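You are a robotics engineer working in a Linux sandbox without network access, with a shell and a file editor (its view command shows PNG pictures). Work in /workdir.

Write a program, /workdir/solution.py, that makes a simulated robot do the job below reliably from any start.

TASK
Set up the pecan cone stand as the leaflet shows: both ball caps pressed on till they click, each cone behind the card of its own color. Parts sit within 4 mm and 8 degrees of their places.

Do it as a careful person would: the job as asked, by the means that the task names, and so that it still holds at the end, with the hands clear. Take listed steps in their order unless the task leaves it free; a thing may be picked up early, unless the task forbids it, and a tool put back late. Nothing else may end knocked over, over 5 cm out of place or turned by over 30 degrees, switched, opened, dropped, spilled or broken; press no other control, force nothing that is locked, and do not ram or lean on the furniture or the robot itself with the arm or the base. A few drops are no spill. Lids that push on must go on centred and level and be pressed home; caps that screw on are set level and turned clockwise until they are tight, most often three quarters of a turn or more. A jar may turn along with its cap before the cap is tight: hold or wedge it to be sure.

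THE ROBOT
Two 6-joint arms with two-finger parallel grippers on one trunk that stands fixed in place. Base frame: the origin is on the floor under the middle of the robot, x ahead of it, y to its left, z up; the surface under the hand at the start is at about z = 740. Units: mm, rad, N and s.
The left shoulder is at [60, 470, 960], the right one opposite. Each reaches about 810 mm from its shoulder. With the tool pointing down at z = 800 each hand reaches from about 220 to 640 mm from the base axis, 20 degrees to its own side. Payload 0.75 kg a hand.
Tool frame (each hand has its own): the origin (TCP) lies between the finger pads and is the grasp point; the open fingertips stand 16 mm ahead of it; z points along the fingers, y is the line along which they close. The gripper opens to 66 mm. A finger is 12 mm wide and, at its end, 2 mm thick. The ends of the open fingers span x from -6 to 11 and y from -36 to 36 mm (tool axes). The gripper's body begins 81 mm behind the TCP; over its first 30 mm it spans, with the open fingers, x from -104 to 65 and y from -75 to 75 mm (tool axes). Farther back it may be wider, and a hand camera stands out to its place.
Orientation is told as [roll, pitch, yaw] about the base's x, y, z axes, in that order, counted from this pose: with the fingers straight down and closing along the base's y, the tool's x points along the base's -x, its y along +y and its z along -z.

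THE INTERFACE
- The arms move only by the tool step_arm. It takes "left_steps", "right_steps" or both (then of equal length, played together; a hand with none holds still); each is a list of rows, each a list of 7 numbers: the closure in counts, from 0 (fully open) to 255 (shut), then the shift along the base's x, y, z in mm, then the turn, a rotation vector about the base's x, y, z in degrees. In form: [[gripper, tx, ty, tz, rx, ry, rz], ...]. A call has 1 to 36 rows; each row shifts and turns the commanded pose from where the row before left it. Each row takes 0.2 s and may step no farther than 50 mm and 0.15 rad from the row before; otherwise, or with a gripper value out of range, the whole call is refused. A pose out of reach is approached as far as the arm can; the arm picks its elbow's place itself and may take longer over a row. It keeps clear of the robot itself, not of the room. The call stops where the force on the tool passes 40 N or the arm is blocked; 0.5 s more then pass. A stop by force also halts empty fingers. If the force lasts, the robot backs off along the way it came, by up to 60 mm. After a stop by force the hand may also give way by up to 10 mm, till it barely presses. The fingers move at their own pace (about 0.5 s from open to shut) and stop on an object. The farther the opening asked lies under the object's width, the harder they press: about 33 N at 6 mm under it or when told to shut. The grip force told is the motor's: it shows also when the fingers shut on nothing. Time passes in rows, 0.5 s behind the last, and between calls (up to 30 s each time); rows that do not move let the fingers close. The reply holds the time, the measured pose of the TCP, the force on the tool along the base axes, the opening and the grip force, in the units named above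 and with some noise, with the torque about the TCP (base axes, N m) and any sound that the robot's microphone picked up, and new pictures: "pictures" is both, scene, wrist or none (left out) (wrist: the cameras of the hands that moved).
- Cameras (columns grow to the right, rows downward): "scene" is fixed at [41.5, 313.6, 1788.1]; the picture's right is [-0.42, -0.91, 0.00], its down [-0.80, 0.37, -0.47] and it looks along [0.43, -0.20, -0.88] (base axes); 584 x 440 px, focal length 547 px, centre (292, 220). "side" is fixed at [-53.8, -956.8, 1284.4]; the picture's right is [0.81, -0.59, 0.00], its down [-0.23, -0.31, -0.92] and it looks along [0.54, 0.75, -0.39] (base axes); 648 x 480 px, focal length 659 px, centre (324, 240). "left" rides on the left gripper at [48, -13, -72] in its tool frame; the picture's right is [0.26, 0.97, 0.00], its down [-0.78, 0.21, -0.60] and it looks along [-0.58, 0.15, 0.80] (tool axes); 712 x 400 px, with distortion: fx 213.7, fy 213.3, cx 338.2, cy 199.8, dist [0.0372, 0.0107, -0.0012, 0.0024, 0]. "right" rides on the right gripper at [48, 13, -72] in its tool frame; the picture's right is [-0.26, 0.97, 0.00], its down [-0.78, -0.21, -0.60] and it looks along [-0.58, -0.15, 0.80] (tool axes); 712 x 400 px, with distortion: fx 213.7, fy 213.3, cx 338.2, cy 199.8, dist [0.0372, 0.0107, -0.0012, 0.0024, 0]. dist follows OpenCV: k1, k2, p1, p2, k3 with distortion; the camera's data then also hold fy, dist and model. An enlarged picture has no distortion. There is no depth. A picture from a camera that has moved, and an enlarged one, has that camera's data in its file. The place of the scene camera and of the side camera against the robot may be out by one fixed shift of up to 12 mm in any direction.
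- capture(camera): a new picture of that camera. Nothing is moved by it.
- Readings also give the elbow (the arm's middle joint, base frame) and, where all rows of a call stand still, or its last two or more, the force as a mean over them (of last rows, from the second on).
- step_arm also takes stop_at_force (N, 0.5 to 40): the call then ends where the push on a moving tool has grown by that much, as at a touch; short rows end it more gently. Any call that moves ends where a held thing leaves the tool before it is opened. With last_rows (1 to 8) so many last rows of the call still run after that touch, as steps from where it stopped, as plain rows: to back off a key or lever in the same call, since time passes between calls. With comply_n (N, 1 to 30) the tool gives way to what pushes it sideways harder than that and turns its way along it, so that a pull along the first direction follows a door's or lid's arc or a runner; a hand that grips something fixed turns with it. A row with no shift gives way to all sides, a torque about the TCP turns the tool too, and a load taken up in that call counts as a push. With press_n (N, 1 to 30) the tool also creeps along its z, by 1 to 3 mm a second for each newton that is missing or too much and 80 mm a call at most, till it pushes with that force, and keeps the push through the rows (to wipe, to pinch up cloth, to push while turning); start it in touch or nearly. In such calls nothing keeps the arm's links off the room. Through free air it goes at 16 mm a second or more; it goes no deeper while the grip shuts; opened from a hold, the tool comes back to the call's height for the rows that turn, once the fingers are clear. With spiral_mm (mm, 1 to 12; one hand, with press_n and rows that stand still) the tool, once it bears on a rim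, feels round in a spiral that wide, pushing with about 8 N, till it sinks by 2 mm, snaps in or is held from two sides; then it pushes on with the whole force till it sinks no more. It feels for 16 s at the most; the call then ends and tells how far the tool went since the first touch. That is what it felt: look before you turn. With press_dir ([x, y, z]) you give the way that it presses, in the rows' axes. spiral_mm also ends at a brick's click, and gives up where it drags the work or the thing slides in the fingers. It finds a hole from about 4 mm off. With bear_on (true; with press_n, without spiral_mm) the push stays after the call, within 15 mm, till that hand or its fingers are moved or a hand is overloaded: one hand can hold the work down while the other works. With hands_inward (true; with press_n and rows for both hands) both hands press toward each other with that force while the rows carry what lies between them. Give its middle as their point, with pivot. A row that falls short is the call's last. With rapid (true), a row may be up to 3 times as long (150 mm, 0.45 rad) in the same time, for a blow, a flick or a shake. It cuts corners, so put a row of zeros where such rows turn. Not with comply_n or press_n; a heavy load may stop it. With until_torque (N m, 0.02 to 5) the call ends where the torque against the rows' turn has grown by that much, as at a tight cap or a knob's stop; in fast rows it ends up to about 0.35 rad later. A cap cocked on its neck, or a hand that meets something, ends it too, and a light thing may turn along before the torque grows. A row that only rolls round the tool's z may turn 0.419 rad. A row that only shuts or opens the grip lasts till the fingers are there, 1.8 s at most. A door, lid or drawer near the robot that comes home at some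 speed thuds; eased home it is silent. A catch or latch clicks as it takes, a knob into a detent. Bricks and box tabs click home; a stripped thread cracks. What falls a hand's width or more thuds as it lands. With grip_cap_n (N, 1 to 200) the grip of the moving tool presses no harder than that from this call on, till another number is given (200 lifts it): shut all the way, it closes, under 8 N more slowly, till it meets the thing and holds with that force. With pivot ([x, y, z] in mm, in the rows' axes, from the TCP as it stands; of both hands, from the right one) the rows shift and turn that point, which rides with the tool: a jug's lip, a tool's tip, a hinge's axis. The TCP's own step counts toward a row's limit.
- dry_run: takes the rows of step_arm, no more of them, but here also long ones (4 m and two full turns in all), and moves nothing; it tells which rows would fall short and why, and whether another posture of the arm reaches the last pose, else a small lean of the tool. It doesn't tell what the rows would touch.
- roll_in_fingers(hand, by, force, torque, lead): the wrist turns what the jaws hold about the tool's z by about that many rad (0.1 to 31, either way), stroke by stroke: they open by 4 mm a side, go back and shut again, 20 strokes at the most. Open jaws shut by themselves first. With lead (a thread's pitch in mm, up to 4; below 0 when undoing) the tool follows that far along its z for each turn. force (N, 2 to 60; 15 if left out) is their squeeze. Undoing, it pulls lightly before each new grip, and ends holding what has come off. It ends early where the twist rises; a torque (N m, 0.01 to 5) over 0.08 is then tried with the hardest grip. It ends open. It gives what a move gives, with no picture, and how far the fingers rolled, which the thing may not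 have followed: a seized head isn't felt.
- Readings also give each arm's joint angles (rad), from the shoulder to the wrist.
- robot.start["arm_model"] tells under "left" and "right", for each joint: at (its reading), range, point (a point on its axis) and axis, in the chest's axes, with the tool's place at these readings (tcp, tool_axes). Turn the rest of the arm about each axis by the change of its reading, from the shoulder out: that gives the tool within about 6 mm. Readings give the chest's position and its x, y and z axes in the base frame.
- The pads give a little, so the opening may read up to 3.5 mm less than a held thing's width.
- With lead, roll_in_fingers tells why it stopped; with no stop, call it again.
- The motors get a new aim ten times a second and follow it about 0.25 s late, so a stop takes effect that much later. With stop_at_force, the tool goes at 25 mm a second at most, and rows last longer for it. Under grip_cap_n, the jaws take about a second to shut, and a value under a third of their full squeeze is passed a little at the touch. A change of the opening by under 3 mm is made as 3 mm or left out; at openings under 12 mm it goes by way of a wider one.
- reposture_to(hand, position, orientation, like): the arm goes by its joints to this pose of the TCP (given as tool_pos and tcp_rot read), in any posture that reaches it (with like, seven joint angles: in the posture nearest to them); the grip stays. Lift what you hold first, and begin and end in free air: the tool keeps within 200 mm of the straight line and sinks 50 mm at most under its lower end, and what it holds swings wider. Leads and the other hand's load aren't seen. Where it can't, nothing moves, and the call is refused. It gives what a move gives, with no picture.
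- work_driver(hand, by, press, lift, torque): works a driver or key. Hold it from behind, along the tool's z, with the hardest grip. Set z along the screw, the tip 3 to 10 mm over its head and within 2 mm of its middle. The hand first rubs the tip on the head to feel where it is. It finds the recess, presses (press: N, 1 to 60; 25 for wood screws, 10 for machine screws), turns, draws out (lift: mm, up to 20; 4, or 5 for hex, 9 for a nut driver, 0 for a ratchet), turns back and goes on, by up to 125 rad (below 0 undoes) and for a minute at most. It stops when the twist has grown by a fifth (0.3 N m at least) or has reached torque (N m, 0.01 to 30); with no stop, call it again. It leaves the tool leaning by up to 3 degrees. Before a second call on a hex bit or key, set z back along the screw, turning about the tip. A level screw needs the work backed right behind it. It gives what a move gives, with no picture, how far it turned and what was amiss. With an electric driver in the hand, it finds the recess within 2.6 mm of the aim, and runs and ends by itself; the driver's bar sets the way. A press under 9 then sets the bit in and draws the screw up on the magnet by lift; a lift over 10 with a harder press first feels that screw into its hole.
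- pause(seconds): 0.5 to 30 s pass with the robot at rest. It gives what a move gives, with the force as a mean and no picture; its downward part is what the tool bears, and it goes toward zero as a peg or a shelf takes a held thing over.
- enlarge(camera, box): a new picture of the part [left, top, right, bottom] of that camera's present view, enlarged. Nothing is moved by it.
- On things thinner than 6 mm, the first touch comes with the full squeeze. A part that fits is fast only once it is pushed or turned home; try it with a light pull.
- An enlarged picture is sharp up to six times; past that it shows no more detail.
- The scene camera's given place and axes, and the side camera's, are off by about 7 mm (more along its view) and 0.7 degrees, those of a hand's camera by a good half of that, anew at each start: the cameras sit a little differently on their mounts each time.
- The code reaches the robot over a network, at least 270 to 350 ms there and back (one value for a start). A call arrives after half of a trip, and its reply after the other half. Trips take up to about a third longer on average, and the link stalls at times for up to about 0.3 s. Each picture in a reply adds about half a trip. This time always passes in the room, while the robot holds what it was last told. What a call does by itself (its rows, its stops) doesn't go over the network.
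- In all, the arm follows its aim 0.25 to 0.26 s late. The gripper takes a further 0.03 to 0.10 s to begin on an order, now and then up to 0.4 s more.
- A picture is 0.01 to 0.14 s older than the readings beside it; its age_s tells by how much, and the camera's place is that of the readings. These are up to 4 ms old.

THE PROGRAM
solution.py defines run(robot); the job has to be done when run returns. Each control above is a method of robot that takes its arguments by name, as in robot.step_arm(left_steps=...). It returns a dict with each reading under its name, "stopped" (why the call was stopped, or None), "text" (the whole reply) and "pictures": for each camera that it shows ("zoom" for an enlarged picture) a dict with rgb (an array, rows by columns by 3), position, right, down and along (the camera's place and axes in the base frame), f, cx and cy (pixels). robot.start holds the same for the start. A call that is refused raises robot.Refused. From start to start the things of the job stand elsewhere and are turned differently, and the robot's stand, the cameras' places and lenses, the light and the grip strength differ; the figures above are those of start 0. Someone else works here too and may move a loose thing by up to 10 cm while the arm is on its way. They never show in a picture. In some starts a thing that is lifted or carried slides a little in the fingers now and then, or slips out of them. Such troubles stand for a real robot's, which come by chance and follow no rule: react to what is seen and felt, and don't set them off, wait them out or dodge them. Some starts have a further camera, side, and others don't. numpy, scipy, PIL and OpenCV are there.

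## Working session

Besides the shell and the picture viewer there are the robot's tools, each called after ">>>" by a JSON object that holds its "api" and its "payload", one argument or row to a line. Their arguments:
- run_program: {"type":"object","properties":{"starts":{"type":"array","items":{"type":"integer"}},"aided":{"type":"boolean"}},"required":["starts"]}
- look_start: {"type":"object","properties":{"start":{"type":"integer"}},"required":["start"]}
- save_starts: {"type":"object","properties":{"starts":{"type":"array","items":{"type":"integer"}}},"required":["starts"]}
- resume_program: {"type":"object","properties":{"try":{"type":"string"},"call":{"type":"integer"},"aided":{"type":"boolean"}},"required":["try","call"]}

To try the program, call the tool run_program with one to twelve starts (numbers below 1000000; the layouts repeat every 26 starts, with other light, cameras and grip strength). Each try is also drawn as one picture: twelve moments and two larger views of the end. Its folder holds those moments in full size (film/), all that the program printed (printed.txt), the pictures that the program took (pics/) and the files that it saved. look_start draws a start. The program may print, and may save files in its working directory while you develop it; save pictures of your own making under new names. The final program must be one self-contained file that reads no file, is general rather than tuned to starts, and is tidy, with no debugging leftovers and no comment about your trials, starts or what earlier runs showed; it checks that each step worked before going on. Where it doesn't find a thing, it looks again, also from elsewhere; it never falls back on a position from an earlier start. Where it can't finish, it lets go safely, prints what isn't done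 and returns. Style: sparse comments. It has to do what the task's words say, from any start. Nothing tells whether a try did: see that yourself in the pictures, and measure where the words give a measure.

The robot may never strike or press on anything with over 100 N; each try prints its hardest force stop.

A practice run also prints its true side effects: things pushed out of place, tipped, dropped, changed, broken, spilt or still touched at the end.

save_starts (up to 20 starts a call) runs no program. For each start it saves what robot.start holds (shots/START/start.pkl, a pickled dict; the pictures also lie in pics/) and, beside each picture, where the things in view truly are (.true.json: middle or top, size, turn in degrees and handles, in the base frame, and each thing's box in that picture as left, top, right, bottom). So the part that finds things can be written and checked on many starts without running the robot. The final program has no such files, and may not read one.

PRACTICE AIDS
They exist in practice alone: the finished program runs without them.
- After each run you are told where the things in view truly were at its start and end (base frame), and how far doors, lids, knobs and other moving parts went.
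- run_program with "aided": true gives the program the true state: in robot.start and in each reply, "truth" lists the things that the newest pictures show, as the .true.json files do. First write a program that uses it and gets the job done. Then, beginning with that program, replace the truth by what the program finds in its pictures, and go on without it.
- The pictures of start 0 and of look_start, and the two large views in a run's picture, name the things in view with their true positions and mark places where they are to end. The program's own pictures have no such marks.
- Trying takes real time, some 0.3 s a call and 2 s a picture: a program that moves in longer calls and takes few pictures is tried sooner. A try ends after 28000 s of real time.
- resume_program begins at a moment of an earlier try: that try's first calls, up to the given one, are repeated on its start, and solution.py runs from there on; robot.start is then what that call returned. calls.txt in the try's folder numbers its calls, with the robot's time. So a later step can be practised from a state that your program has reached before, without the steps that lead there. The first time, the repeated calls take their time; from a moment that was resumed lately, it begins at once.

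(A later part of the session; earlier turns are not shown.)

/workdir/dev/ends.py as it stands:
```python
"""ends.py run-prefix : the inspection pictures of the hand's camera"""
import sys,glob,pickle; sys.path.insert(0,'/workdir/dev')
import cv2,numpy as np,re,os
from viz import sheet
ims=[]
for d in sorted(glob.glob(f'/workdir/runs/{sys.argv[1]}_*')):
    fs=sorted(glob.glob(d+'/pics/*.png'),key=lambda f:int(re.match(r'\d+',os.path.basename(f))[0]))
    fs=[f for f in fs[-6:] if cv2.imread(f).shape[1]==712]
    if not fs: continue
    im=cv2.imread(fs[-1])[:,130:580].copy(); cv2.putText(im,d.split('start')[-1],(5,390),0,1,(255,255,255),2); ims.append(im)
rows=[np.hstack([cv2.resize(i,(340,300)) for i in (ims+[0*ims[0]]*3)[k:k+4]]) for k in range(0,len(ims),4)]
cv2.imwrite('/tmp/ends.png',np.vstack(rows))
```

>>> {"api": "run_program", "payload": {
  "starts": [104001,106602,109204,111806,114408,117010,119612,122214,124818,127419,130022,132624]
}}

```text
start 104001: the program ran to its end; ended at 1784 s after 823 calls; force stops 0; side effects: none; picture: runs/044_start104001/film.png
truly, at the start (base frame, mm): stand base middle [558.0, 71.0, 748.0], turned -90.0 degrees; end board middle [506.0, -129.0, 812.0], turned -90.0 degrees; cone shelf middle [290.0, 131.0, 745.0], turned -91.0 degrees; sign post middle [548.0, -229.0, 788.0], turned -90.0 degrees; end board middle [506.0, -179.0, 812.0], turned -90.0 degrees; cone shelf middle [400.0, 61.0, 745.0], turned -88.0 degrees; sign post middle [464.0, -230.0, 788.0], turned -90.0 degrees; sign board middle [754.0, -259.0, 762.0], turned -35.0 degrees; red pecan cone middle [405.0, 255.0, 753.0], turned -90.0 degrees; red pecan cone middle [565.0, 331.0, 753.0], turned -90.0 degrees; red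 flavor card middle [510.0, -293.0, 766.0], turned -90.0 degrees; green pecan cone middle [405.0, 331.0, 753.0], turned -90.0 degrees; green pecan cone middle [565.0, 407.0, 753.0], turned -90.0 degrees; green flavor card middle [558.0, -293.0, 766.0], turned -90.0 degrees; blue pecan cone middle [405.0, 407.0, 753.0], turned -90.0 degrees; blue pecan cone middle [565.0, 255.0, 753.0], turned -90.0 degrees
truly, at the end (base frame, mm): stand base middle [394.0, 50.0, 748.0], turned -22.0 degrees; end board middle [503.0, 22.0, 812.0], turned -22.0 degrees; cone shelf middle [413.0, 96.0, 861.0], turned -22.0 degrees; sign post middle [517.0, 55.0, 908.0], turned -149.0 degrees; end board middle [295.0, 105.0, 812.0], turned -22.0 degrees; cone shelf middle [386.0, 30.0, 833.0], turned -22.0 degrees; sign post middle [308.0, 138.0, 908.0], turned -112.0 degrees; sign board middle [412.0, 96.0, 959.0], turned 158.0 degrees; red pecan cone middle [350.0, 121.0, 854.0], turned -91.0 degrees; red pecan cone middle [323.0, 55.0, 826.0], turned -95.0 degrees; red flavor card middle [303.0, 7.0, 766.0], turned -22.0 degrees; green pecan cone middle [413.0, 96.0, 854.0], turned -46.0 degrees; green pecan cone middle [386.0, 30.0, 825.0], turned -67.0 degrees; green flavor card middle [366.0, -16.0, 766.0], turned -22.0 degrees; blue pecan cone middle [476.0, 71.0, 854.0], turned -91.0 degrees; blue pecan cone middle [449.0, 5.0, 826.0], turned -83.0 degrees
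the stand is set up

start 106602: the program ran to its end; ended at 1946 s after 864 calls; force stops 0; side effects: none; picture: runs/044_start106602/film.png
truly, at the start (base frame, mm): stand base middle [540.0, 7.0, 748.0], turned -91.0 degrees; end board middle [462.0, -173.0, 812.0], turned -88.0 degrees; cone shelf middle [301.0, 77.0, 745.0], turned -82.0 degrees; sign post middle [507.0, -271.0, 788.0], turned -88.0 degrees; end board middle [463.0, -223.0, 812.0], turned -88.0 degrees; cone shelf middle [402.0, 55.0, 745.0], turned -88.0 degrees; sign post middle [423.0, -274.0, 788.0], turned -88.0 degrees; sign board middle [735.0, -232.0, 762.0], turned -14.0 degrees; red pecan cone middle [405.0, 255.0, 753.0], turned -90.0 degrees; red pecan cone middle [565.0, 331.0, 753.0], turned -90.0 degrees; red flavor card middle [471.0, -337.0, 766.0], turned -88.0 degrees; green pecan cone middle [405.0, 331.0, 753.0], turned -90.0 degrees; green pecan cone middle [565.0, 407.0, 753.0], turned -90.0 degrees; green flavor card middle [519.0, -335.0, 766.0], turned -88.0 degrees; blue pecan cone middle [405.0, 407.0, 753.0], turned -90.0 degrees; blue pecan cone middle [565.0, 255.0, 753.0], turned -90.0 degrees
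truly, at the end (base frame, mm): stand base middle [404.0, 19.0, 748.0], turned -33.0 degrees; end board middle [506.0, -30.0, 812.0], turned -33.0 degrees; cone shelf middle [431.0, 61.0, 861.0], turned 147.0 degrees; sign post middle [525.0, 0.0, 908.0], turned -155.0 degrees; end board middle [317.0, 92.0, 812.0], turned -32.0 degrees; cone shelf middle [392.0, 1.0, 833.0], turned -32.0 degrees; sign post middle [337.0, 122.0, 908.0], turned -122.0 degrees; sign board middle [430.0, 61.0, 959.0], turned 147.0 degrees; red pecan cone middle [374.0, 97.0, 853.0], turned -78.0 degrees; red pecan cone middle [334.0, 37.0, 826.0], turned -106.0 degrees; red flavor card middle [308.0, -4.0, 766.0], turned -33.0 degrees; green pecan cone middle [431.0, 61.0, 854.0], turned -59.0 degrees; green pecan cone middle [392.0, 1.0, 825.0], turned -77.0 degrees; green flavor card middle [366.0, -42.0, 766.0], turned -33.0 degrees; blue pecan cone middle [488.0, 24.0, 854.0], turned -103.0 degrees; blue pecan cone middle [449.0, -36.0, 826.0], turned -97.0 degrees
the shelf slipped out of the left hand; looking again
the stand is set up

start 109204: the program ran to its end; ended at 1887 s after 893 calls; force stops 0; side effects: none; picture: runs/044_start109204/film.png
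truly, at the start (base frame, mm): stand base middle [618.0, 105.0, 748.0], turned 82.0 degrees; end board middle [525.0, -98.0, 812.0], turned -90.0 degrees; cone shelf middle [357.0, 64.0, 745.0], turned -91.0 degrees; sign post middle [567.0, -198.0, 788.0], turned -90.0 degrees; end board middle [525.0, -148.0, 812.0], turned -90.0 degrees; cone shelf middle [447.0, 73.0, 745.0], turned -92.0 degrees; sign post middle [483.0, -198.0, 788.0], turned -90.0 degrees; sign board middle [741.0, -195.0, 762.0], turned 68.0 degrees; red pecan cone middle [455.0, 305.0, 753.0], turned -90.0 degrees; red pecan cone middle [615.0, 381.0, 753.0], turned -90.0 degrees; red flavor card middle [529.0, -262.0, 766.0], turned -90.0 degrees; green pecan cone middle [455.0, 381.0, 753.0], turned -90.0 degrees; green pecan cone middle [615.0, 457.0, 753.0], turned -90.0 degrees; green flavor card middle [577.0, -262.0, 766.0], turned -90.0 degrees; blue pecan cone middle [455.0, 457.0, 753.0], turned -90.0 degrees; blue pecan cone middle [615.0, 305.0, 753.0], turned -90.0 degrees
truly, at the end (base frame, mm): stand base middle [427.0, 64.0, 748.0], turned -8.0 degrees; end board middle [540.0, 63.0, 812.0], turned -8.0 degrees; cone shelf middle [434.0, 114.0, 861.0], turned -8.0 degrees; sign post middle [546.0, 99.0, 908.0], turned -8.0 degrees; end board middle [318.0, 95.0, 812.0], turned -8.0 degrees; cone shelf middle [424.0, 43.0, 833.0], turned -8.0 degrees; sign post middle [324.0, 130.0, 908.0], turned -113.0 degrees; sign board middle [434.0, 114.0, 959.0], turned 172.0 degrees; red pecan cone middle [367.0, 123.0, 854.0], turned -79.0 degrees; red pecan cone middle [356.0, 53.0, 825.0], turned -75.0 degrees; red flavor card middle [349.0, 1.0, 766.0], turned -8.0 degrees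; green pecan cone middle [434.0, 114.0, 853.0], turned -53.0 degrees; green pecan cone middle [424.0, 44.0, 825.0], turned -53.0 degrees; green flavor card middle [416.0, -9.0, 766.0], turned -8.0 degrees; blue pecan cone middle [501.0, 104.0, 854.0], turned -78.0 degrees; blue pecan cone middle [491.0, 34.0, 826.0], turned -71.0 degrees
out of the left arm's reach; looking again
the shelf slipped out of the left hand; looking again
the stand is set up

start 111806: the program ran to its end; ended at 1845 s after 821 calls; force stops 0; side effects: none; picture: runs/044_start111806/film.png
truly, at the start (base frame, mm): stand base middle [572.0, 95.0, 748.0], turned -92.0 degrees; end board middle [476.0, -117.0, 812.0], turned -90.0 degrees; cone shelf middle [298.0, 83.0, 745.0], turned -88.0 degrees; sign post middle [517.0, -217.0, 788.0], turned -90.0 degrees; end board middle [475.0, -167.0, 812.0], turned -90.0 degrees; cone shelf middle [403.0, 88.0, 745.0], turned -100.0 degrees; sign post middle [433.0, -216.0, 788.0], turned -90.0 degrees; sign board middle [596.0, -265.0, 762.0], turned 88.0 degrees; red pecan cone middle [405.0, 305.0, 753.0], turned -90.0 degrees; red pecan cone middle [565.0, 381.0, 753.0], turned -90.0 degrees; red flavor card middle [479.0, -281.0, 766.0], turned -90.0 degrees; green pecan cone middle [405.0, 381.0, 753.0], turned -90.0 degrees; green pecan cone middle [565.0, 457.0, 753.0], turned -90.0 degrees; green flavor card middle [527.0, -281.0, 766.0], turned -90.0 degrees; blue pecan cone middle [405.0, 457.0, 753.0], turned -90.0 degrees; blue pecan cone middle [565.0, 305.0, 753.0], turned -90.0 degrees
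truly, at the end (base frame, mm): stand base middle [393.0, 52.0, 748.0], turned -13.0 degrees; end board middle [506.0, 42.0, 812.0], turned -13.0 degrees; cone shelf middle [404.0, 101.0, 861.0], turned 167.0 degrees; sign post middle [514.0, 77.0, 908.0], turned -118.0 degrees; end board middle [287.0, 91.0, 812.0], turned -13.0 degrees; cone shelf middle [388.0, 32.0, 833.0], turned -13.0 degrees; sign post middle [295.0, 126.0, 908.0], turned -117.0 degrees; sign board middle [405.0, 102.0, 959.0], turned 167.0 degrees; red pecan cone middle [338.0, 116.0, 853.0], turned -58.0 degrees; red pecan cone middle [321.0, 47.0, 825.0], turned -80.0 degrees; red flavor card middle [312.0, -3.0, 766.0], turned -13.0 degrees; green pecan cone middle [404.0, 101.0, 854.0], turned -38.0 degrees; green pecan cone middle [388.0, 32.0, 826.0], turned -76.0 degrees; green flavor card middle [378.0, -18.0, 766.0], turned -13.0 degrees; blue pecan cone middle [471.0, 86.0, 854.0], turned -83.0 degrees; blue pecan cone middle [454.0, 17.0, 826.0], turned -76.0 degrees
the stand is set up

start 114408: the program ran to its end; ended at 2607 s after 1151 calls; force stops 0; side effects: none; picture: runs/044_start114408/film.png
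truly, at the start (base frame, mm): stand base middle [546.0, 67.0, 748.0], turned -86.0 degrees; end board middle [484.0, -196.0, 812.0], turned -89.0 degrees; cone shelf middle [301.0, 37.0, 745.0], turned -92.0 degrees; sign post middle [528.0, -295.0, 788.0], turned -89.0 degrees; end board middle [485.0, -246.0, 812.0], turned -89.0 degrees; cone shelf middle [399.0, -2.0, 745.0], turned -86.0 degrees; sign post middle [444.0, -297.0, 788.0], turned -89.0 degrees; sign board middle [625.0, -231.0, 762.0], turned -107.0 degrees; red pecan cone middle [405.0, 255.0, 753.0], turned -90.0 degrees; red pecan cone middle [565.0, 331.0, 753.0], turned -90.0 degrees; red flavor card middle [492.0, -360.0, 766.0], turned -89.0 degrees; green pecan cone middle [405.0, 331.0, 753.0], turned -90.0 degrees; green pecan cone middle [565.0, 407.0, 753.0], turned -90.0 degrees; green flavor card middle [540.0, -359.0, 766.0], turned -89.0 degrees; blue pecan cone middle [405.0, 407.0, 753.0], turned -90.0 degrees; blue pecan cone middle [565.0, 255.0, 753.0], turned -90.0 degrees
truly, at the end (base frame, mm): stand base middle [404.0, 5.0, 748.0], turned -38.0 degrees; end board middle [501.0, -53.0, 812.0], turned -38.0 degrees; cone shelf middle [435.0, 44.0, 861.0], turned -38.0 degrees; sign post middle [524.0, -25.0, 908.0], turned -113.0 degrees; end board middle [324.0, 85.0, 812.0], turned -38.0 degrees; cone shelf middle [390.0, -12.0, 833.0], turned -38.0 degrees; sign post middle [347.0, 113.0, 908.0], turned -112.0 degrees; sign board middle [435.0, 44.0, 959.0], turned -38.0 degrees; red pecan cone middle [382.0, 86.0, 853.0], turned -83.0 degrees; red pecan cone middle [337.0, 30.0, 825.0], turned -105.0 degrees; red flavor card middle [490.0, -360.0, 766.0],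 turned -89.0 degrees; green pecan cone middle [435.0, 44.0, 853.0], turned -60.0 degrees; green pecan cone middle [390.0, -12.0, 825.0], turned -83.0 degrees; green flavor card middle [338.0, 416.0, 741.0], turned 174.0 degrees; blue pecan cone middle [489.0, 2.0, 853.0], turned -173.0 degrees; blue pecan cone middle [444.0, -53.0, 825.0], turned -105.0 degrees
the green card slipped out of the right hand; looking again
the green card doesn't go in; looking again
the green card sits awkwardly in the fingers; looking again
the fingers missed the green card; looking again
the fingers missed the green card; looking again
the fingers missed the green card; looking again
the fingers missed the green card; looking again
the fingers missed the green card; looking again
the fingers missed the green card; looking again
giving up: the fingers missed the green card
not done: green card, red card

start 117010: the program ran to its end; ended at 1739 s after 818 calls; force stops 0; side effects: none; picture: runs/044_start117010/film.png
truly, at the start (base frame, mm): stand base middle [569.0, 64.0, 748.0], turned -95.0 degrees; end board middle [475.0, -148.0, 812.0], turned -90.0 degrees; cone shelf middle [313.0, 33.0, 745.0], turned -90.0 degrees; sign post middle [517.0, -248.0, 788.0], turned -90.0 degrees; end board middle [475.0, -198.0, 812.0], turned -90.0 degrees; cone shelf middle [420.0, 36.0, 745.0], turned -88.0 degrees; sign post middle [433.0, -248.0, 788.0], turned -90.0 degrees; sign board middle [675.0, -232.0, 762.0], turned -43.0 degrees; red pecan cone middle [405.0, 255.0, 753.0], turned -90.0 degrees; red pecan cone middle [565.0, 331.0, 753.0], turned -90.0 degrees; red flavor card middle [479.0, -312.0, 766.0], turned -90.0 degrees; green pecan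 cone middle [405.0, 331.0, 753.0], turned -90.0 degrees; green pecan cone middle [565.0, 407.0, 753.0], turned -90.0 degrees; green flavor card middle [527.0, -312.0, 766.0], turned -90.0 degrees; blue pecan cone middle [405.0, 407.0, 753.0], turned -90.0 degrees; blue pecan cone middle [565.0, 255.0, 753.0], turned -90.0 degrees
truly, at the end (base frame, mm): stand base middle [392.0, 37.0, 748.0], turned -24.0 degrees; end board middle [499.0, 5.0, 812.0], turned -24.0 degrees; cone shelf middle [412.0, 82.0, 861.0], turned -24.0 degrees; sign post middle [514.0, 37.0, 908.0], turned -129.0 degrees; end board middle [295.0, 96.0, 812.0], turned -24.0 degrees; cone shelf middle [382.0, 17.0, 833.0], turned -24.0 degrees; sign post middle [309.0, 129.0, 908.0], turned -114.0 degrees; sign board middle [411.0, 83.0, 959.0], turned 156.0 degrees; red pecan cone middle [350.0, 110.0, 853.0], turned -69.0 degrees; red pecan cone middle [320.0, 45.0, 826.0], turned -94.0 degrees; red flavor card middle [299.0, -2.0, 766.0], turned -24.0 degrees; green pecan cone middle [412.0, 83.0, 854.0], turned -49.0 degrees; green pecan cone middle [382.0, 17.0, 825.0], turned -69.0 degrees; green flavor card middle [362.0, -28.0, 766.0], turned -24.0 degrees; blue pecan cone middle [474.0, 55.0, 853.0], turned 179.0 degrees; blue pecan cone middle [444.0, -10.0, 826.0], turned -87.0 degrees
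the sign isn't where it was; looking again
the stand is set up

start 119612: the program ran to its end; ended at 1873 s after 862 calls; force stops 0; side effects: none; picture: runs/044_start119612/film.png
truly, at the start (base frame, mm): stand base middle [530.0, 69.0, 748.0], turned -93.0 degrees; end board middle [425.0, -132.0, 812.0], turned -86.0 degrees; cone shelf middle [245.0, -21.0, 745.0], turned -89.0 degrees; sign post middle [475.0, -229.0, 788.0], turned -86.0 degrees; end board middle [429.0, -182.0, 812.0], turned -86.0 degrees; cone shelf middle [345.0, 66.0, 745.0], turned -97.0 degrees; sign post middle [391.0, -235.0, 788.0], turned -86.0 degrees; sign board middle [663.0, -242.0, 762.0], turned 100.0 degrees; red pecan cone middle [355.0, 255.0, 753.0], turned -90.0 degrees; red pecan cone middle [515.0, 331.0, 753.0], turned -90.0 degrees; red flavor card middle [442.0, -295.0, 766.0], turned -86.0 degrees; green pecan cone middle [355.0, 331.0, 753.0], turned -90.0 degrees; green pecan cone middle [515.0, 407.0, 753.0], turned -90.0 degrees; green flavor card middle [489.0, -292.0, 766.0], turned -86.0 degrees; blue pecan cone middle [355.0, 407.0, 753.0], turned -90.0 degrees; blue pecan cone middle [515.0, 255.0, 753.0], turned -90.0 degrees
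truly, at the end (base frame, mm): stand base middle [353.0, 53.0, 748.0], turned -24.0 degrees; end board middle [461.0, 22.0, 812.0], turned -23.0 degrees; cone shelf middle [344.0, 34.0, 833.0], turned -24.0 degrees; sign post middle [476.0, 55.0, 908.0], turned -143.0 degrees; end board middle [256.0, 111.0, 812.0], turned -23.0 degrees; cone shelf middle [373.0, 99.0, 861.0], turned 156.0 degrees; sign post middle [270.0, 144.0, 908.0], turned -120.0 degrees; sign board middle [372.0, 99.0, 959.0], turned 157.0 degrees; red pecan cone middle [311.0, 126.0, 854.0], turned -95.0 degrees; red pecan cone middle [282.0, 61.0, 826.0], turned -96.0 degrees; red flavor card middle [262.0, 15.0, 766.0], turned -24.0 degrees; green pecan cone middle [373.0, 99.0, 854.0], turned -47.0 degrees; green pecan cone middle [344.0, 34.0, 826.0], turned -90.0 degrees; green flavor card middle [324.0, -12.0, 766.0], turned -24.0 degrees; blue pecan cone middle [435.0, 71.0, 853.0], turned 180.0 degrees; blue pecan cone middle [406.0, 7.0, 826.0], turned -86.0 degrees
the shelf slipped out of the left hand; looking again
the sign isn't where it was; looking again
the stand is set up

start 122214: the program ran to its end; ended at 1863 s after 849 calls; force stops 0; side effects: none; picture: runs/044_start122214/film.png
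truly, at the start (base frame, mm): stand base middle [577.0, 57.0, 748.0], turned -88.0 degrees; end board middle [488.0, -139.0, 812.0], turned -95.0 degrees; cone shelf middle [313.0, 78.0, 745.0], turned -89.0 degrees; sign post middle [521.0, -242.0, 788.0], turned -95.0 degrees; end board middle [484.0, -188.0, 812.0], turned -95.0 degrees; cone shelf middle [404.0, 44.0, 745.0], turned -93.0 degrees; sign post middle [437.0, -234.0, 788.0], turned -95.0 degrees; sign board middle [688.0, -225.0, 762.0], turned -97.0 degrees; red pecan cone middle [405.0, 255.0, 753.0], turned -90.0 degrees; red pecan cone middle [565.0, 331.0, 753.0], turned -90.0 degrees; red flavor card middle [477.0, -302.0, 766.0], turned -95.0 degrees; green pecan cone middle [405.0, 331.0, 753.0], turned -90.0 degrees; green pecan cone middle [565.0, 407.0, 753.0], turned -90.0 degrees; green flavor card middle [525.0, -307.0, 766.0], turned -95.0 degrees; blue pecan cone middle [405.0, 407.0, 753.0], turned -90.0 degrees; blue pecan cone middle [565.0, 255.0, 753.0], turned -90.0 degrees
truly, at the end (base frame, mm): stand base middle [397.0, 40.0, 748.0], turned -19.0 degrees; end board middle [507.0, 16.0, 812.0], turned -19.0 degrees; cone shelf middle [413.0, 87.0, 861.0], turned -20.0 degrees; sign post middle [519.0, 50.0, 908.0], turned -158.0 degrees; end board middle [295.0, 91.0, 812.0], turned -19.0 degrees; cone shelf middle [389.0, 21.0, 833.0], turned -20.0 degrees; sign post middle [307.0, 125.0, 908.0], turned -124.0 degrees; sign board middle [412.0, 87.0, 959.0], turned -20.0 degrees; red pecan cone middle [349.0, 110.0, 853.0], turned -65.0 degrees; red pecan cone middle [325.0, 43.0, 826.0], turned -91.0 degrees; red flavor card middle [307.0, -6.0, 766.0], turned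 -20.0 degrees; green pecan cone middle [413.0, 87.0, 854.0], turned -90.0 degrees; green pecan cone middle [389.0, 20.0, 826.0], turned -84.0 degrees; green flavor card middle [372.0, -29.0, 766.0], turned -19.0 degrees; blue pecan cone middle [477.0, 64.0, 854.0], turned -174.0 degrees; blue pecan cone middle [453.0, -2.0, 826.0], turned -83.0 degrees
the shelf slipped out of the left hand; looking again
the stand is set up

start 124818: the program ran to its end; ended at 1698 s after 787 calls; force stops 0; side effects: none; picture: runs/044_start124818/film.png
truly, at the start (base frame, mm): stand base middle [557.0, 55.0, 748.0], turned -87.0 degrees; end board middle [500.0, -170.0, 812.0], turned -90.0 degrees; cone shelf middle [305.0, 80.0, 745.0], turned -84.0 degrees; sign post middle [542.0, -269.0, 788.0], turned -90.0 degrees; end board middle [500.0, -220.0, 812.0], turned -90.0 degrees; cone shelf middle [405.0, 59.0, 745.0], turned -94.0 degrees; sign post middle [458.0, -270.0, 788.0], turned -90.0 degrees; sign board middle [614.0, -229.0, 762.0], turned -95.0 degrees; red pecan cone middle [405.0, 255.0, 753.0], turned -90.0 degrees; red pecan cone middle [565.0, 331.0, 753.0], turned -90.0 degrees; red flavor card middle [505.0, -334.0, 766.0], turned -90.0 degrees; green pecan cone middle [405.0, 331.0, 753.0], turned -90.0 degrees; green pecan cone middle [565.0, 407.0, 753.0], turned -90.0 degrees; green flavor card middle [553.0, -333.0, 766.0], turned -90.0 degrees; blue pecan cone middle [405.0, 407.0, 753.0], turned -90.0 degrees; blue pecan cone middle [565.0, 255.0, 753.0], turned -90.0 degrees
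truly, at the end (base frame, mm): stand base middle [390.0, 6.0, 748.0], turned -17.0 degrees; end board middle [288.0, 52.0, 812.0], turned -17.0 degrees; cone shelf middle [405.0, 54.0, 861.0], turned 163.0 degrees; sign post middle [512.0, 21.0, 908.0], turned -152.0 degrees; end board middle [501.0, -13.0, 812.0], turned -17.0 degrees; cone shelf middle [383.0, -14.0, 833.0], turned -17.0 degrees; sign post middle [298.0, 87.0, 908.0], turned -123.0 degrees; sign board middle [404.0, 53.0, 959.0], turned -17.0 degrees; red pecan cone middle [341.0, 74.0, 854.0], turned -91.0 degrees; red pecan cone middle [319.0, 6.0, 826.0], turned -90.0 degrees; red flavor card middle [305.0, -43.0, 766.0], turned -17.0 degrees; green pecan cone middle [406.0, 53.0, 853.0], turned -86.0 degrees; green pecan cone middle [383.0, -14.0, 825.0], turned -85.0 degrees; green flavor card middle [369.0, -63.0, 766.0], turned -17.0 degrees; blue pecan cone middle [471.0, 33.0, 854.0], turned -87.0 degrees; blue pecan cone middle [448.0, -35.0, 825.0], turned -62.0 degrees
the stand is set up

start 127419: the program ran to its end; ended at 1782 s after 814 calls; force stops 0; side effects: none; picture: runs/044_start127419/film.png
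truly, at the start (base frame, mm): stand base middle [558.0, 17.0, 748.0], turned -93.0 degrees; end board middle [467.0, -167.0, 812.0], turned -89.0 degrees; cone shelf middle [319.0, 75.0, 745.0], turned -92.0 degrees; sign post middle [512.0, -266.0, 788.0], turned -89.0 degrees; end board middle [468.0, -217.0, 812.0], turned -89.0 degrees; cone shelf middle [406.0, 81.0, 745.0], turned -84.0 degrees; sign post middle [428.0, -268.0, 788.0], turned -89.0 degrees; sign board middle [724.0, -251.0, 762.0], turned -78.0 degrees; red pecan cone middle [405.0, 255.0, 753.0], turned -90.0 degrees; red pecan cone middle [565.0, 331.0, 753.0], turned -90.0 degrees; red flavor card middle [475.0, -331.0, 766.0], turned -89.0 degrees; green pecan cone middle [405.0, 331.0, 753.0], turned -90.0 degrees; green pecan cone middle [565.0, 407.0, 753.0], turned -90.0 degrees; green flavor card middle [523.0, -330.0, 766.0], turned -89.0 degrees; blue pecan cone middle [405.0, 407.0, 753.0], turned -90.0 degrees; blue pecan cone middle [565.0, 255.0, 753.0], turned -90.0 degrees
truly, at the end (base frame, mm): stand base middle [406.0, 13.0, 748.0], turned -24.0 degrees; end board middle [514.0, -19.0, 812.0], turned -24.0 degrees; cone shelf middle [426.0, 59.0, 861.0], turned -23.0 degrees; sign post middle [529.0, 14.0, 908.0], turned -143.0 degrees; end board middle [309.0, 70.0, 812.0], turned -24.0 degrees; cone shelf middle [396.0, -8.0, 833.0], turned -24.0 degrees; sign post middle [323.0, 104.0, 908.0], turned -144.0 degrees; sign board middle [425.0, 59.0, 959.0], turned -24.0 degrees; red pecan cone middle [363.0, 86.0, 854.0], turned -94.0 degrees; red pecan cone middle [334.0, 20.0, 826.0], turned -93.0 degrees; red flavor card middle [314.0, -27.0, 766.0], turned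 -24.0 degrees; green pecan cone middle [426.0, 58.0, 854.0], turned -177.0 degrees; green pecan cone middle [396.0, -8.0, 826.0], turned -87.0 degrees; green flavor card middle [377.0, -53.0, 766.0], turned -24.0 degrees; blue pecan cone middle [488.0, 32.0, 854.0], turned -89.0 degrees; blue pecan cone middle [459.0, -35.0, 826.0], turned -87.0 degrees
the blue cone slipped out of the left hand; looking again
the stand is set up

start 130022: the program ran to its end; ended at 1959 s after 933 calls; force stops 1, the hardest at 40 N; side effects: none; picture: runs/044_start130022/film.png
truly, at the start (base frame, mm): stand base middle [559.0, 53.0, 748.0], turned -82.0 degrees; end board middle [457.0, -177.0, 812.0], turned -86.0 degrees; cone shelf middle [302.0, 23.0, 745.0], turned -84.0 degrees; sign post middle [506.0, -273.0, 788.0], turned -86.0 degrees; end board middle [461.0, -227.0, 812.0], turned -86.0 degrees; cone shelf middle [401.0, 81.0, 745.0], turned -92.0 degrees; sign post middle [422.0, -279.0, 788.0], turned -86.0 degrees; sign board middle [642.0, -216.0, 762.0], turned 122.0 degrees; red pecan cone middle [405.0, 255.0, 753.0], turned -90.0 degrees; red pecan cone middle [565.0, 331.0, 753.0], turned -90.0 degrees; red flavor card middle [473.0, -340.0, 766.0], turned -86.0 degrees; green pecan cone middle [405.0, 331.0, 753.0], turned -90.0 degrees; green pecan cone middle [565.0, 407.0, 753.0], turned -90.0 degrees; green flavor card middle [520.0, -337.0, 766.0], turned -86.0 degrees; blue pecan cone middle [405.0, 407.0, 753.0], turned -90.0 degrees; blue pecan cone middle [565.0, 255.0, 753.0], turned -90.0 degrees
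truly, at the end (base frame, mm): stand base middle [396.0, 6.0, 748.0], turned -22.0 degrees; end board middle [505.0, -22.0, 812.0], turned -22.0 degrees; cone shelf middle [388.0, -14.0, 833.0], turned -21.0 degrees; sign post middle [519.0, 11.0, 908.0], turned -157.0 degrees; end board middle [297.0, 60.0, 812.0], turned -22.0 degrees; cone shelf middle [414.0, 52.0, 861.0], turned -21.0 degrees; sign post middle [310.0, 93.0, 908.0], turned -127.0 degrees; sign board middle [413.0, 52.0, 959.0], turned -22.0 degrees; red pecan cone middle [351.0, 77.0, 853.0], turned -66.0 degrees; red pecan cone middle [324.0, 11.0, 826.0], turned -93.0 degrees; red flavor card middle [305.0, -37.0, 766.0], turned -22.0 degrees; green pecan cone middle [414.0, 52.0, 854.0], turned -91.0 degrees; green pecan cone middle [387.0, -14.0, 826.0], turned -86.0 degrees; green flavor card middle [369.0, -61.0, 766.0], turned -22.0 degrees; blue pecan cone middle [477.0, 27.0, 853.0], turned -178.0 degrees; blue pecan cone middle [451.0, -38.0, 826.0], turned -83.0 degrees
the left arm was stopped; looking again
the shelf slipped out of the left hand; looking again
the shelf slipped out of the left hand; looking again
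the sign isn't where it was; looking again
the sign isn't where it was; looking again
the stand is set up

start 132624: the program ran to its end; ended at 1862 s after 859 calls; force stops 0; side effects: none; picture: runs/044_start132624/film.png
truly, at the start (base frame, mm): stand base middle [497.0, 51.0, 748.0], turned -88.0 degrees; end board middle [428.0, -138.0, 812.0], turned -89.0 degrees; cone shelf middle [239.0, 12.0, 745.0], turned -91.0 degrees; sign post middle [471.0, -237.0, 788.0], turned -89.0 degrees; end board middle [428.0, -188.0, 812.0], turned -89.0 degrees; cone shelf middle [356.0, 37.0, 745.0], turned -90.0 degrees; sign post middle [387.0, -239.0, 788.0], turned -89.0 degrees; sign board middle [607.0, -223.0, 762.0], turned -79.0 degrees; red pecan cone middle [355.0, 255.0, 753.0], turned -90.0 degrees; red pecan cone middle [515.0, 331.0, 753.0], turned -90.0 degrees; red flavor card middle [434.0, -302.0, 766.0], turned -89.0 degrees; green pecan cone middle [355.0, 331.0, 753.0], turned -90.0 degrees; green pecan cone middle [515.0, 407.0, 753.0], turned -90.0 degrees; green flavor card middle [482.0, -301.0, 766.0], turned -89.0 degrees; blue pecan cone middle [355.0, 407.0, 753.0], turned -90.0 degrees; blue pecan cone middle [515.0, 255.0, 753.0], turned -90.0 degrees
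truly, at the end (base frame, mm): stand base middle [347.0, 36.0, 748.0], turned -18.0 degrees; end board middle [458.0, 15.0, 812.0], turned -18.0 degrees; cone shelf middle [340.0, 16.0, 833.0], turned -18.0 degrees; sign post middle [469.0, 49.0, 908.0], turned -124.0 degrees; end board middle [245.0, 83.0, 812.0], turned -18.0 degrees; cone shelf middle [363.0, 83.0, 861.0], turned 162.0 degrees; sign post middle [256.0, 118.0, 908.0], turned -109.0 degrees; sign board middle [362.0, 83.0, 959.0], turned -18.0 degrees; red pecan cone middle [298.0, 104.0, 853.0], turned -63.0 degrees; red pecan cone middle [275.0, 37.0, 826.0], turned -81.0 degrees; red flavor card middle [261.0, -12.0, 766.0], turned -18.0 degrees; green pecan cone middle [363.0, 83.0, 854.0], turned -83.0 degrees; green pecan cone middle [339.0, 15.0, 826.0], turned -82.0 degrees; green flavor card middle [324.0, -33.0, 766.0], turned -18.0 degrees; blue pecan cone middle [427.0, 62.0, 854.0], turned -172.0 degrees; blue pecan cone middle [404.0, -5.0, 826.0], turned -83.0 degrees
the green cone slipped out of the left hand; looking again
the stand is set up
```

```bash
cd /workdir && export OMP_NUM_THREADS=1 PYTHONPATH=$PYTHONPATH:/workdir/dev && python3 dev/ends.py 044 && ls runs/044_start114408/pics | wc -l && ls runs/044_start114408/pics | tail -150 | tr '\n' ' '; cat src/h_plan.py | sed -n 1,155p
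```

```text
768
723_zoom.json 723_zoom.png 724_zoom.json 724_zoom.png 725_zoom.json 725_zoom.png 730_zoom.json 730_zoom.png 731_zoom.json 731_zoom.png 732_zoom.json 732_zoom.png 743_zoom.json 743_zoom.png 744_zoom.json 744_zoom.png 745_zoom.json 745_zoom.png 748_zoom.json 748_zoom.png 749_zoom.json 749_zoom.png 750_zoom.json 750_zoom.png 756_zoom.json 756_zoom.png 757_zoom.json 757_zoom.png 758_zoom.json 758_zoom.png 763_zoom.json 763_zoom.png 764_zoom.json 764_zoom.png 765_zoom.json 765_zoom.png 776_zoom.json 776_zoom.png 777_zoom.json 777_zoom.png 778_zoom.json 778_zoom.png 781_zoom.json 781_zoom.png 782_zoom.json 782_zoom.png 783_zoom.json 783_zoom.png 792_zoom.json 792_zoom.png 793_zoom.json 793_zoom.png 794_zoom.json 794_zoom.png 798_zoom.json 798_zoom.png 799_zoom.json 799_zoom.png 800_zoom.json 800_zoom.png 810_zoom.json 810_zoom.png 811_zoom.json 811_zoom.png 812_zoom.json 812_zoom.png 814_zoom.json 814_zoom.png 815_zoom.json 815_zoom.png 816_zoom.json 816_zoom.png 820_zoom.json 820_zoom.png 821_zoom.json 821_zoom.png 822_zoom.json 822_zoom.png 825_zoom.json 825_zoom.png 826_zoom.json 826_zoom.png 827_zoom.json 827_zoom.png 831_zoom.json 831_zoom.png 832_zoom.json 832_zoom.png 833_zoom.json 833_zoom.png 859_zoom.json 859_zoom.png 860_zoom.json 860_zoom.png 861_zoom.json 861_zoom.png 862_zoom.json 862_zoom.png 863_zoom.json 863_zoom.png 864_zoom.json 864_zoom.png 868_zoom.json 868_zoom.png 872_zoom.json 872_zoom.png 873_zoom.json 873_zoom.png 874_zoom.json 874_zoom.png 886_zoom.json 886_zoom.png 887_zoom.json 887_zoom.png 902_zoom.json 902_zoom.png 903_zoom.json 903_zoom.png 904_zoom.json 904_zoom.png 906_zoom.json 906_zoom.png 907_zoom.json 907_zoom.png 908_zoom.json 908_zoom.png 927_zoom.json 927_zoom.png 928_zoom.json 928_zoom.png 929_zoom.json 929_zoom.png 947_zoom.json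 947_zoom.png 948_zoom.json 948_zoom.png 949_zoom.json 949_zoom.png 967_zoom.json 967_zoom.png 968_zoom.json 968_zoom.png 969_zoom.json 969_zoom.png 986_zoom.json 986_zoom.png 987_zoom.json 987_zoom.png 988_zoom.json 988_zoom.png 

# ---------------------------------------------------------------- holds

def pinch(point, closing, approach):
    R = np.column_stack([np.cross(closing, approach), closing, approach])
    return pose(R, point - R @ TIP)


class Grips:
    """The ways to hold a kind of thing, as tool poses in its frame; turns leave the thing looking the same."""

    def __init__(self, kind, closing, width, opening, rise, points, leans, turns=1, past=0.0, force=200, ups=(Z,)):
        self.closing, self.width, self.opening, self.rise, self.force = closing, width, opening, rise, force
        self.turns = np.array([at(yaw=2 * np.pi * k / turns) for k in range(turns)])
        hand, thing = arm_bodies(1)[2], Thing(kind)
        half = thing.shape.box_half @ abs(ups[0])
        # to get hold of something very thin, the fingertips have to go on down till they touch what it lies on
        self.sink = 3.3 * (half < 2)
        poses, costs = [], []
        for (point, cost), up, lean, sense in product(points, ups, rad(leans), (1, -1)):
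            approach = rot(closing * lean) @ -up
            lift = 5 * abs(np.sin(lean)) * ((point - thing.shape.middle) @ up + half < 4)
            hand.T = pinch(point + past * approach + lift * up, sense * closing, approach)
            if gap(hand, thing, 10) > 6:
                poses.append(hand.T)
                costs.append(cost + 0.6 * lean ** 2)
        self.poses, self.costs = np.array(poses), np.array(costs)


def both_ways(most, step):
    return np.arange(-most, most + 1, step)


LIFTS = {
    "board": Grips("board", X, 10, 22, 50, [((0, 5, 66), 0), ((0, 25, 88), 0.3), ((0, -20, 66), 0.3)],
                   both_ways(50, 10)),
    "shelf": Grips("shelf", Y, 54, 66, 30, [((x, 0, 2.5), abs(x) / 12) for x in (-18, 0, 18)],
                   both_ways(40, 10), turns=2),
    "cap": Grips("cap", Y, 23.6, 36, 35, [((0, 0, 10.9), 0)], range(0, 51, 10), turns=24, past=4),
    "cone": Grips("cone", Y, 41, 58, 40, [((0, 0, 95), 0)], range(20, 111, 10), turns=24, past=5, force=12),
    "post": Grips("post", Y, 18, 32, 40, [((0, 0, 60), 0)], range(0, 91, 10), turns=24, past=5),
    "sign": Grips("sign", Y, 16, 34, 35, [((x, 0, 26), abs(x) / 40) for x in (-50, -25, 0, 25, 50)], both_ways(60, 15)),
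    "card": Grips("card", Y, 2, 14, 25, [((0, 0, 35), 0)], both_ways(30, 10))}
# a sign that stands far off, across the arms' way, is tipped into the fingers by a hand that leans over it
FAR_OFF = Grips("sign", Y, 16, 50, 35, [((x, 0, 26), abs(x) / 30) for x in both_ways(100, 25)], both_ways(60, 15))
TIPS = [twist(np.r_[0, 4 * np.sin(angle), 0, angle * X], 26 * Z) for angle in rad(both_ways(55, 10))]
LIFTS["sign"].turns = FAR_OFF.turns = LIFTS["shelf"].turns
# what has toppled is taken by its edges or its pegs
EDGES = {
    "board": [Grips("board", Y, 58, 66, 35, [((0, 35, 95), 0)], both_ways(45, 15), past=2.5, ups=(X, -X)),
              Grips("board", Y, 8, 24, 35, [((0, -36, 97), 1), ((0, 36, 125), 1.5)],
                    both_ways(45, 15), past=2.5, ups=(X, -X))],
    "sign": [Grips("sign", Z, 44, 60, 35, [((x, 0, 22), abs(x) / 60) for x in (-50, 0, 50)],
                   both_ways(45, 15), past=3, ups=(Y,))],
    "card": [Grips("card", X, 56, 66, 25, [((0, 1.5, 16), 0)], both_ways(20, 10), force=8, ups=(Y,))]}
SLIDES = {
    "base": Grips("base", X, 10.4, 17.5, 35, [((u, v, 9), abs(v) / 200) for u in (-122.8, 122.8) for v in (-36, 0, 62)],
                  both_ways(45, 15)),
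    "shelf": Grips("shelf", X, 37.5, 53, 30, [((u, 0, 3), 0) for u in (-34, 34)], both_ways(30, 15)),
    "sign": Grips("sign", Y, 16, 40, 35, [((x, 0, 24), abs(x) / 200) for x in (-112, -70, 70, 112)], both_ways(60, 15))}
# further holds, good enough to get a thing out from among others
SPARE = {"shelf": [Grips("shelf", Y, 54, 66, 30, [((x, 0, 2.5), abs(x) / 50) for x in both_ways(24, 12)],
                         both_ways(60, 15)), SLIDES["shelf"]]}


def toppled(thing):
    return thing.rest > 0 and thing.kind in EDGES


def lifts(thing):
    return EDGES[thing.kind] if toppled(thing) else [LIFTS[thing.kind]]


def strain(arm, poses, holds):
    """How near to their limits each hold on a thing at each pose brings the joints; infinite beyond them."""
    strains = []
    for some in np.array_split(poses, len(poses) // 300 + 1):
        q = inverse(arm.side, some[:, None] @ holds) - arm.errors[:6]
        spare = np.minimum(q - LOW, HIGH - q)
        strains.append(np.where(spare.min(-1) > 0.04, 6 * (np.maximum(0.4 - spare, 0) ** 2).sum(-1), np.inf))
    return np.vstack(strains)


class Stances:
    """What it costs an arm to hold a thing at each of many poses, by grip and turn; room is checked on demand."""

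    def __init__(self, cell, arm, thing, poses, grips, rise, extra=0.0, slant=0.3):
        self.cell, self.arm, self.thing, self.grips, self.rise = cell, arm, thing, grips, rise
        self.poses, self.holds = np.array(poses), grips.turns[None] @ grips.poses[:, None]
        tools = self.poses[0] @ self.holds
        fit = (abs(tools[..., 2, 1]) <= slant) & (tools[..., 2, 2] < 0.2)
        self.cost = np.full((len(poses),) + fit.shape, np.inf)
        self.cost[:, fit] = sum(strain(arm, raised(self.poses, z), self.holds[fit]) for z in (0, rise + 8)) / 2
        self.best, self.checked = None, set()
        self.add_cost(0.5 * (tools[..., 2, 1] / slant) ** 2 + np.reshape(extra, (-1, 1, 1)) + grips.costs[:, None] / 2)

    def add_cost(self, cost):
        self.cost += cost
        self.best = self.cost.min(2)

    def hold(self, p, g):
        return self.holds[g, self.cost[p, g].argmin()]

    def confirm(self, p, g):
        """Whether the best turn for this pose and grip is known to have room; else its cost is put right."""
        key = p, g, self.cost[p, g].argmin()
        if key in self.checked:
            return True
        self.checked.add(key)
        tool = self.poses[p] @ self.holds[key[1:]]
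        self.cost[key] += self.cell.crowding(self.arm, self.thing, tool, self.grips, self.rise)
        self.best[p, g] = self.cost[p, g].min()
        return False

    def least(self):
        """The cost of the best stance that has room."""
        while self.best.min() < np.inf and not self.confirm(*np.unravel_index(self.best.argmin(), self.best.shape)):
            pass
        return self.best.min()


def resting(x, y, yaw, level=TABLE):
    """Many poses on a level."""
    T = np.zeros(np.shape(x) + (4, 4)) + at(z=level)
    T[..., 0, 0], T[..., 0, 1], T[..., 0, 3] = np.cos(yaw), -np.sin(yaw), x
    T[..., 1, 0], T[..., 1, 1], T[..., 1, 3] = np.sin(yaw), np.cos(yaw), y
    return T


def footprint(thing, poses):
    """For many poses of a thing, points that cover what it takes up of the table."""
    P = np.vstack(thing.shape.corners)
    outline = P[ConvexHull(apply(poses[0], P)[:, :2]).vertices]
    rim = np.vstack([np.linspace(a, b, int(norm(b - a) / 14) + 1, endpoint=False)
                     for a, b in zip(outline, np.roll(outline, 1, 0))])
    rings = (1, 1), (2, 0.7), (3, 0.4), (9, 0.1)
    P = np.vstack([rim[::k] * share + outline.mean(0) * (1 - share) for k, share in rings])
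    return np.float32(np.c_[P, np.ones(len(P))]) @ np.float32(poses[:, :2]).transpose(0, 2, 1)


def floor_room(prints, things):
    """The least distance on the table between each footprint and the things."""
    free = np.ones((600, 400), np.uint8)
    cells = lambda P: np.round((P + [0, 900]) / 3).astype(np.int32)
    for thing in things:
        for corners in thing.shape.corners:
            cv2.fillConvexPoly(free, cv2.convexHull(cells(apply(thing.T, corners)[:, :2])), 0)
    room = 3 * np.minimum(cv2.distanceTransform(free, cv2.DIST_L2, 5), 99).T
    batches = (np.clip(cells(some), 0, [399, 599]) for some in np.array_split(prints, len(prints) // 2000 + 1))
    return np.concatenate([room[cell[..., 0], cell[..., 1]].min(-1) for cell in batches])


# ---------------------------------------------------------------- plans
```

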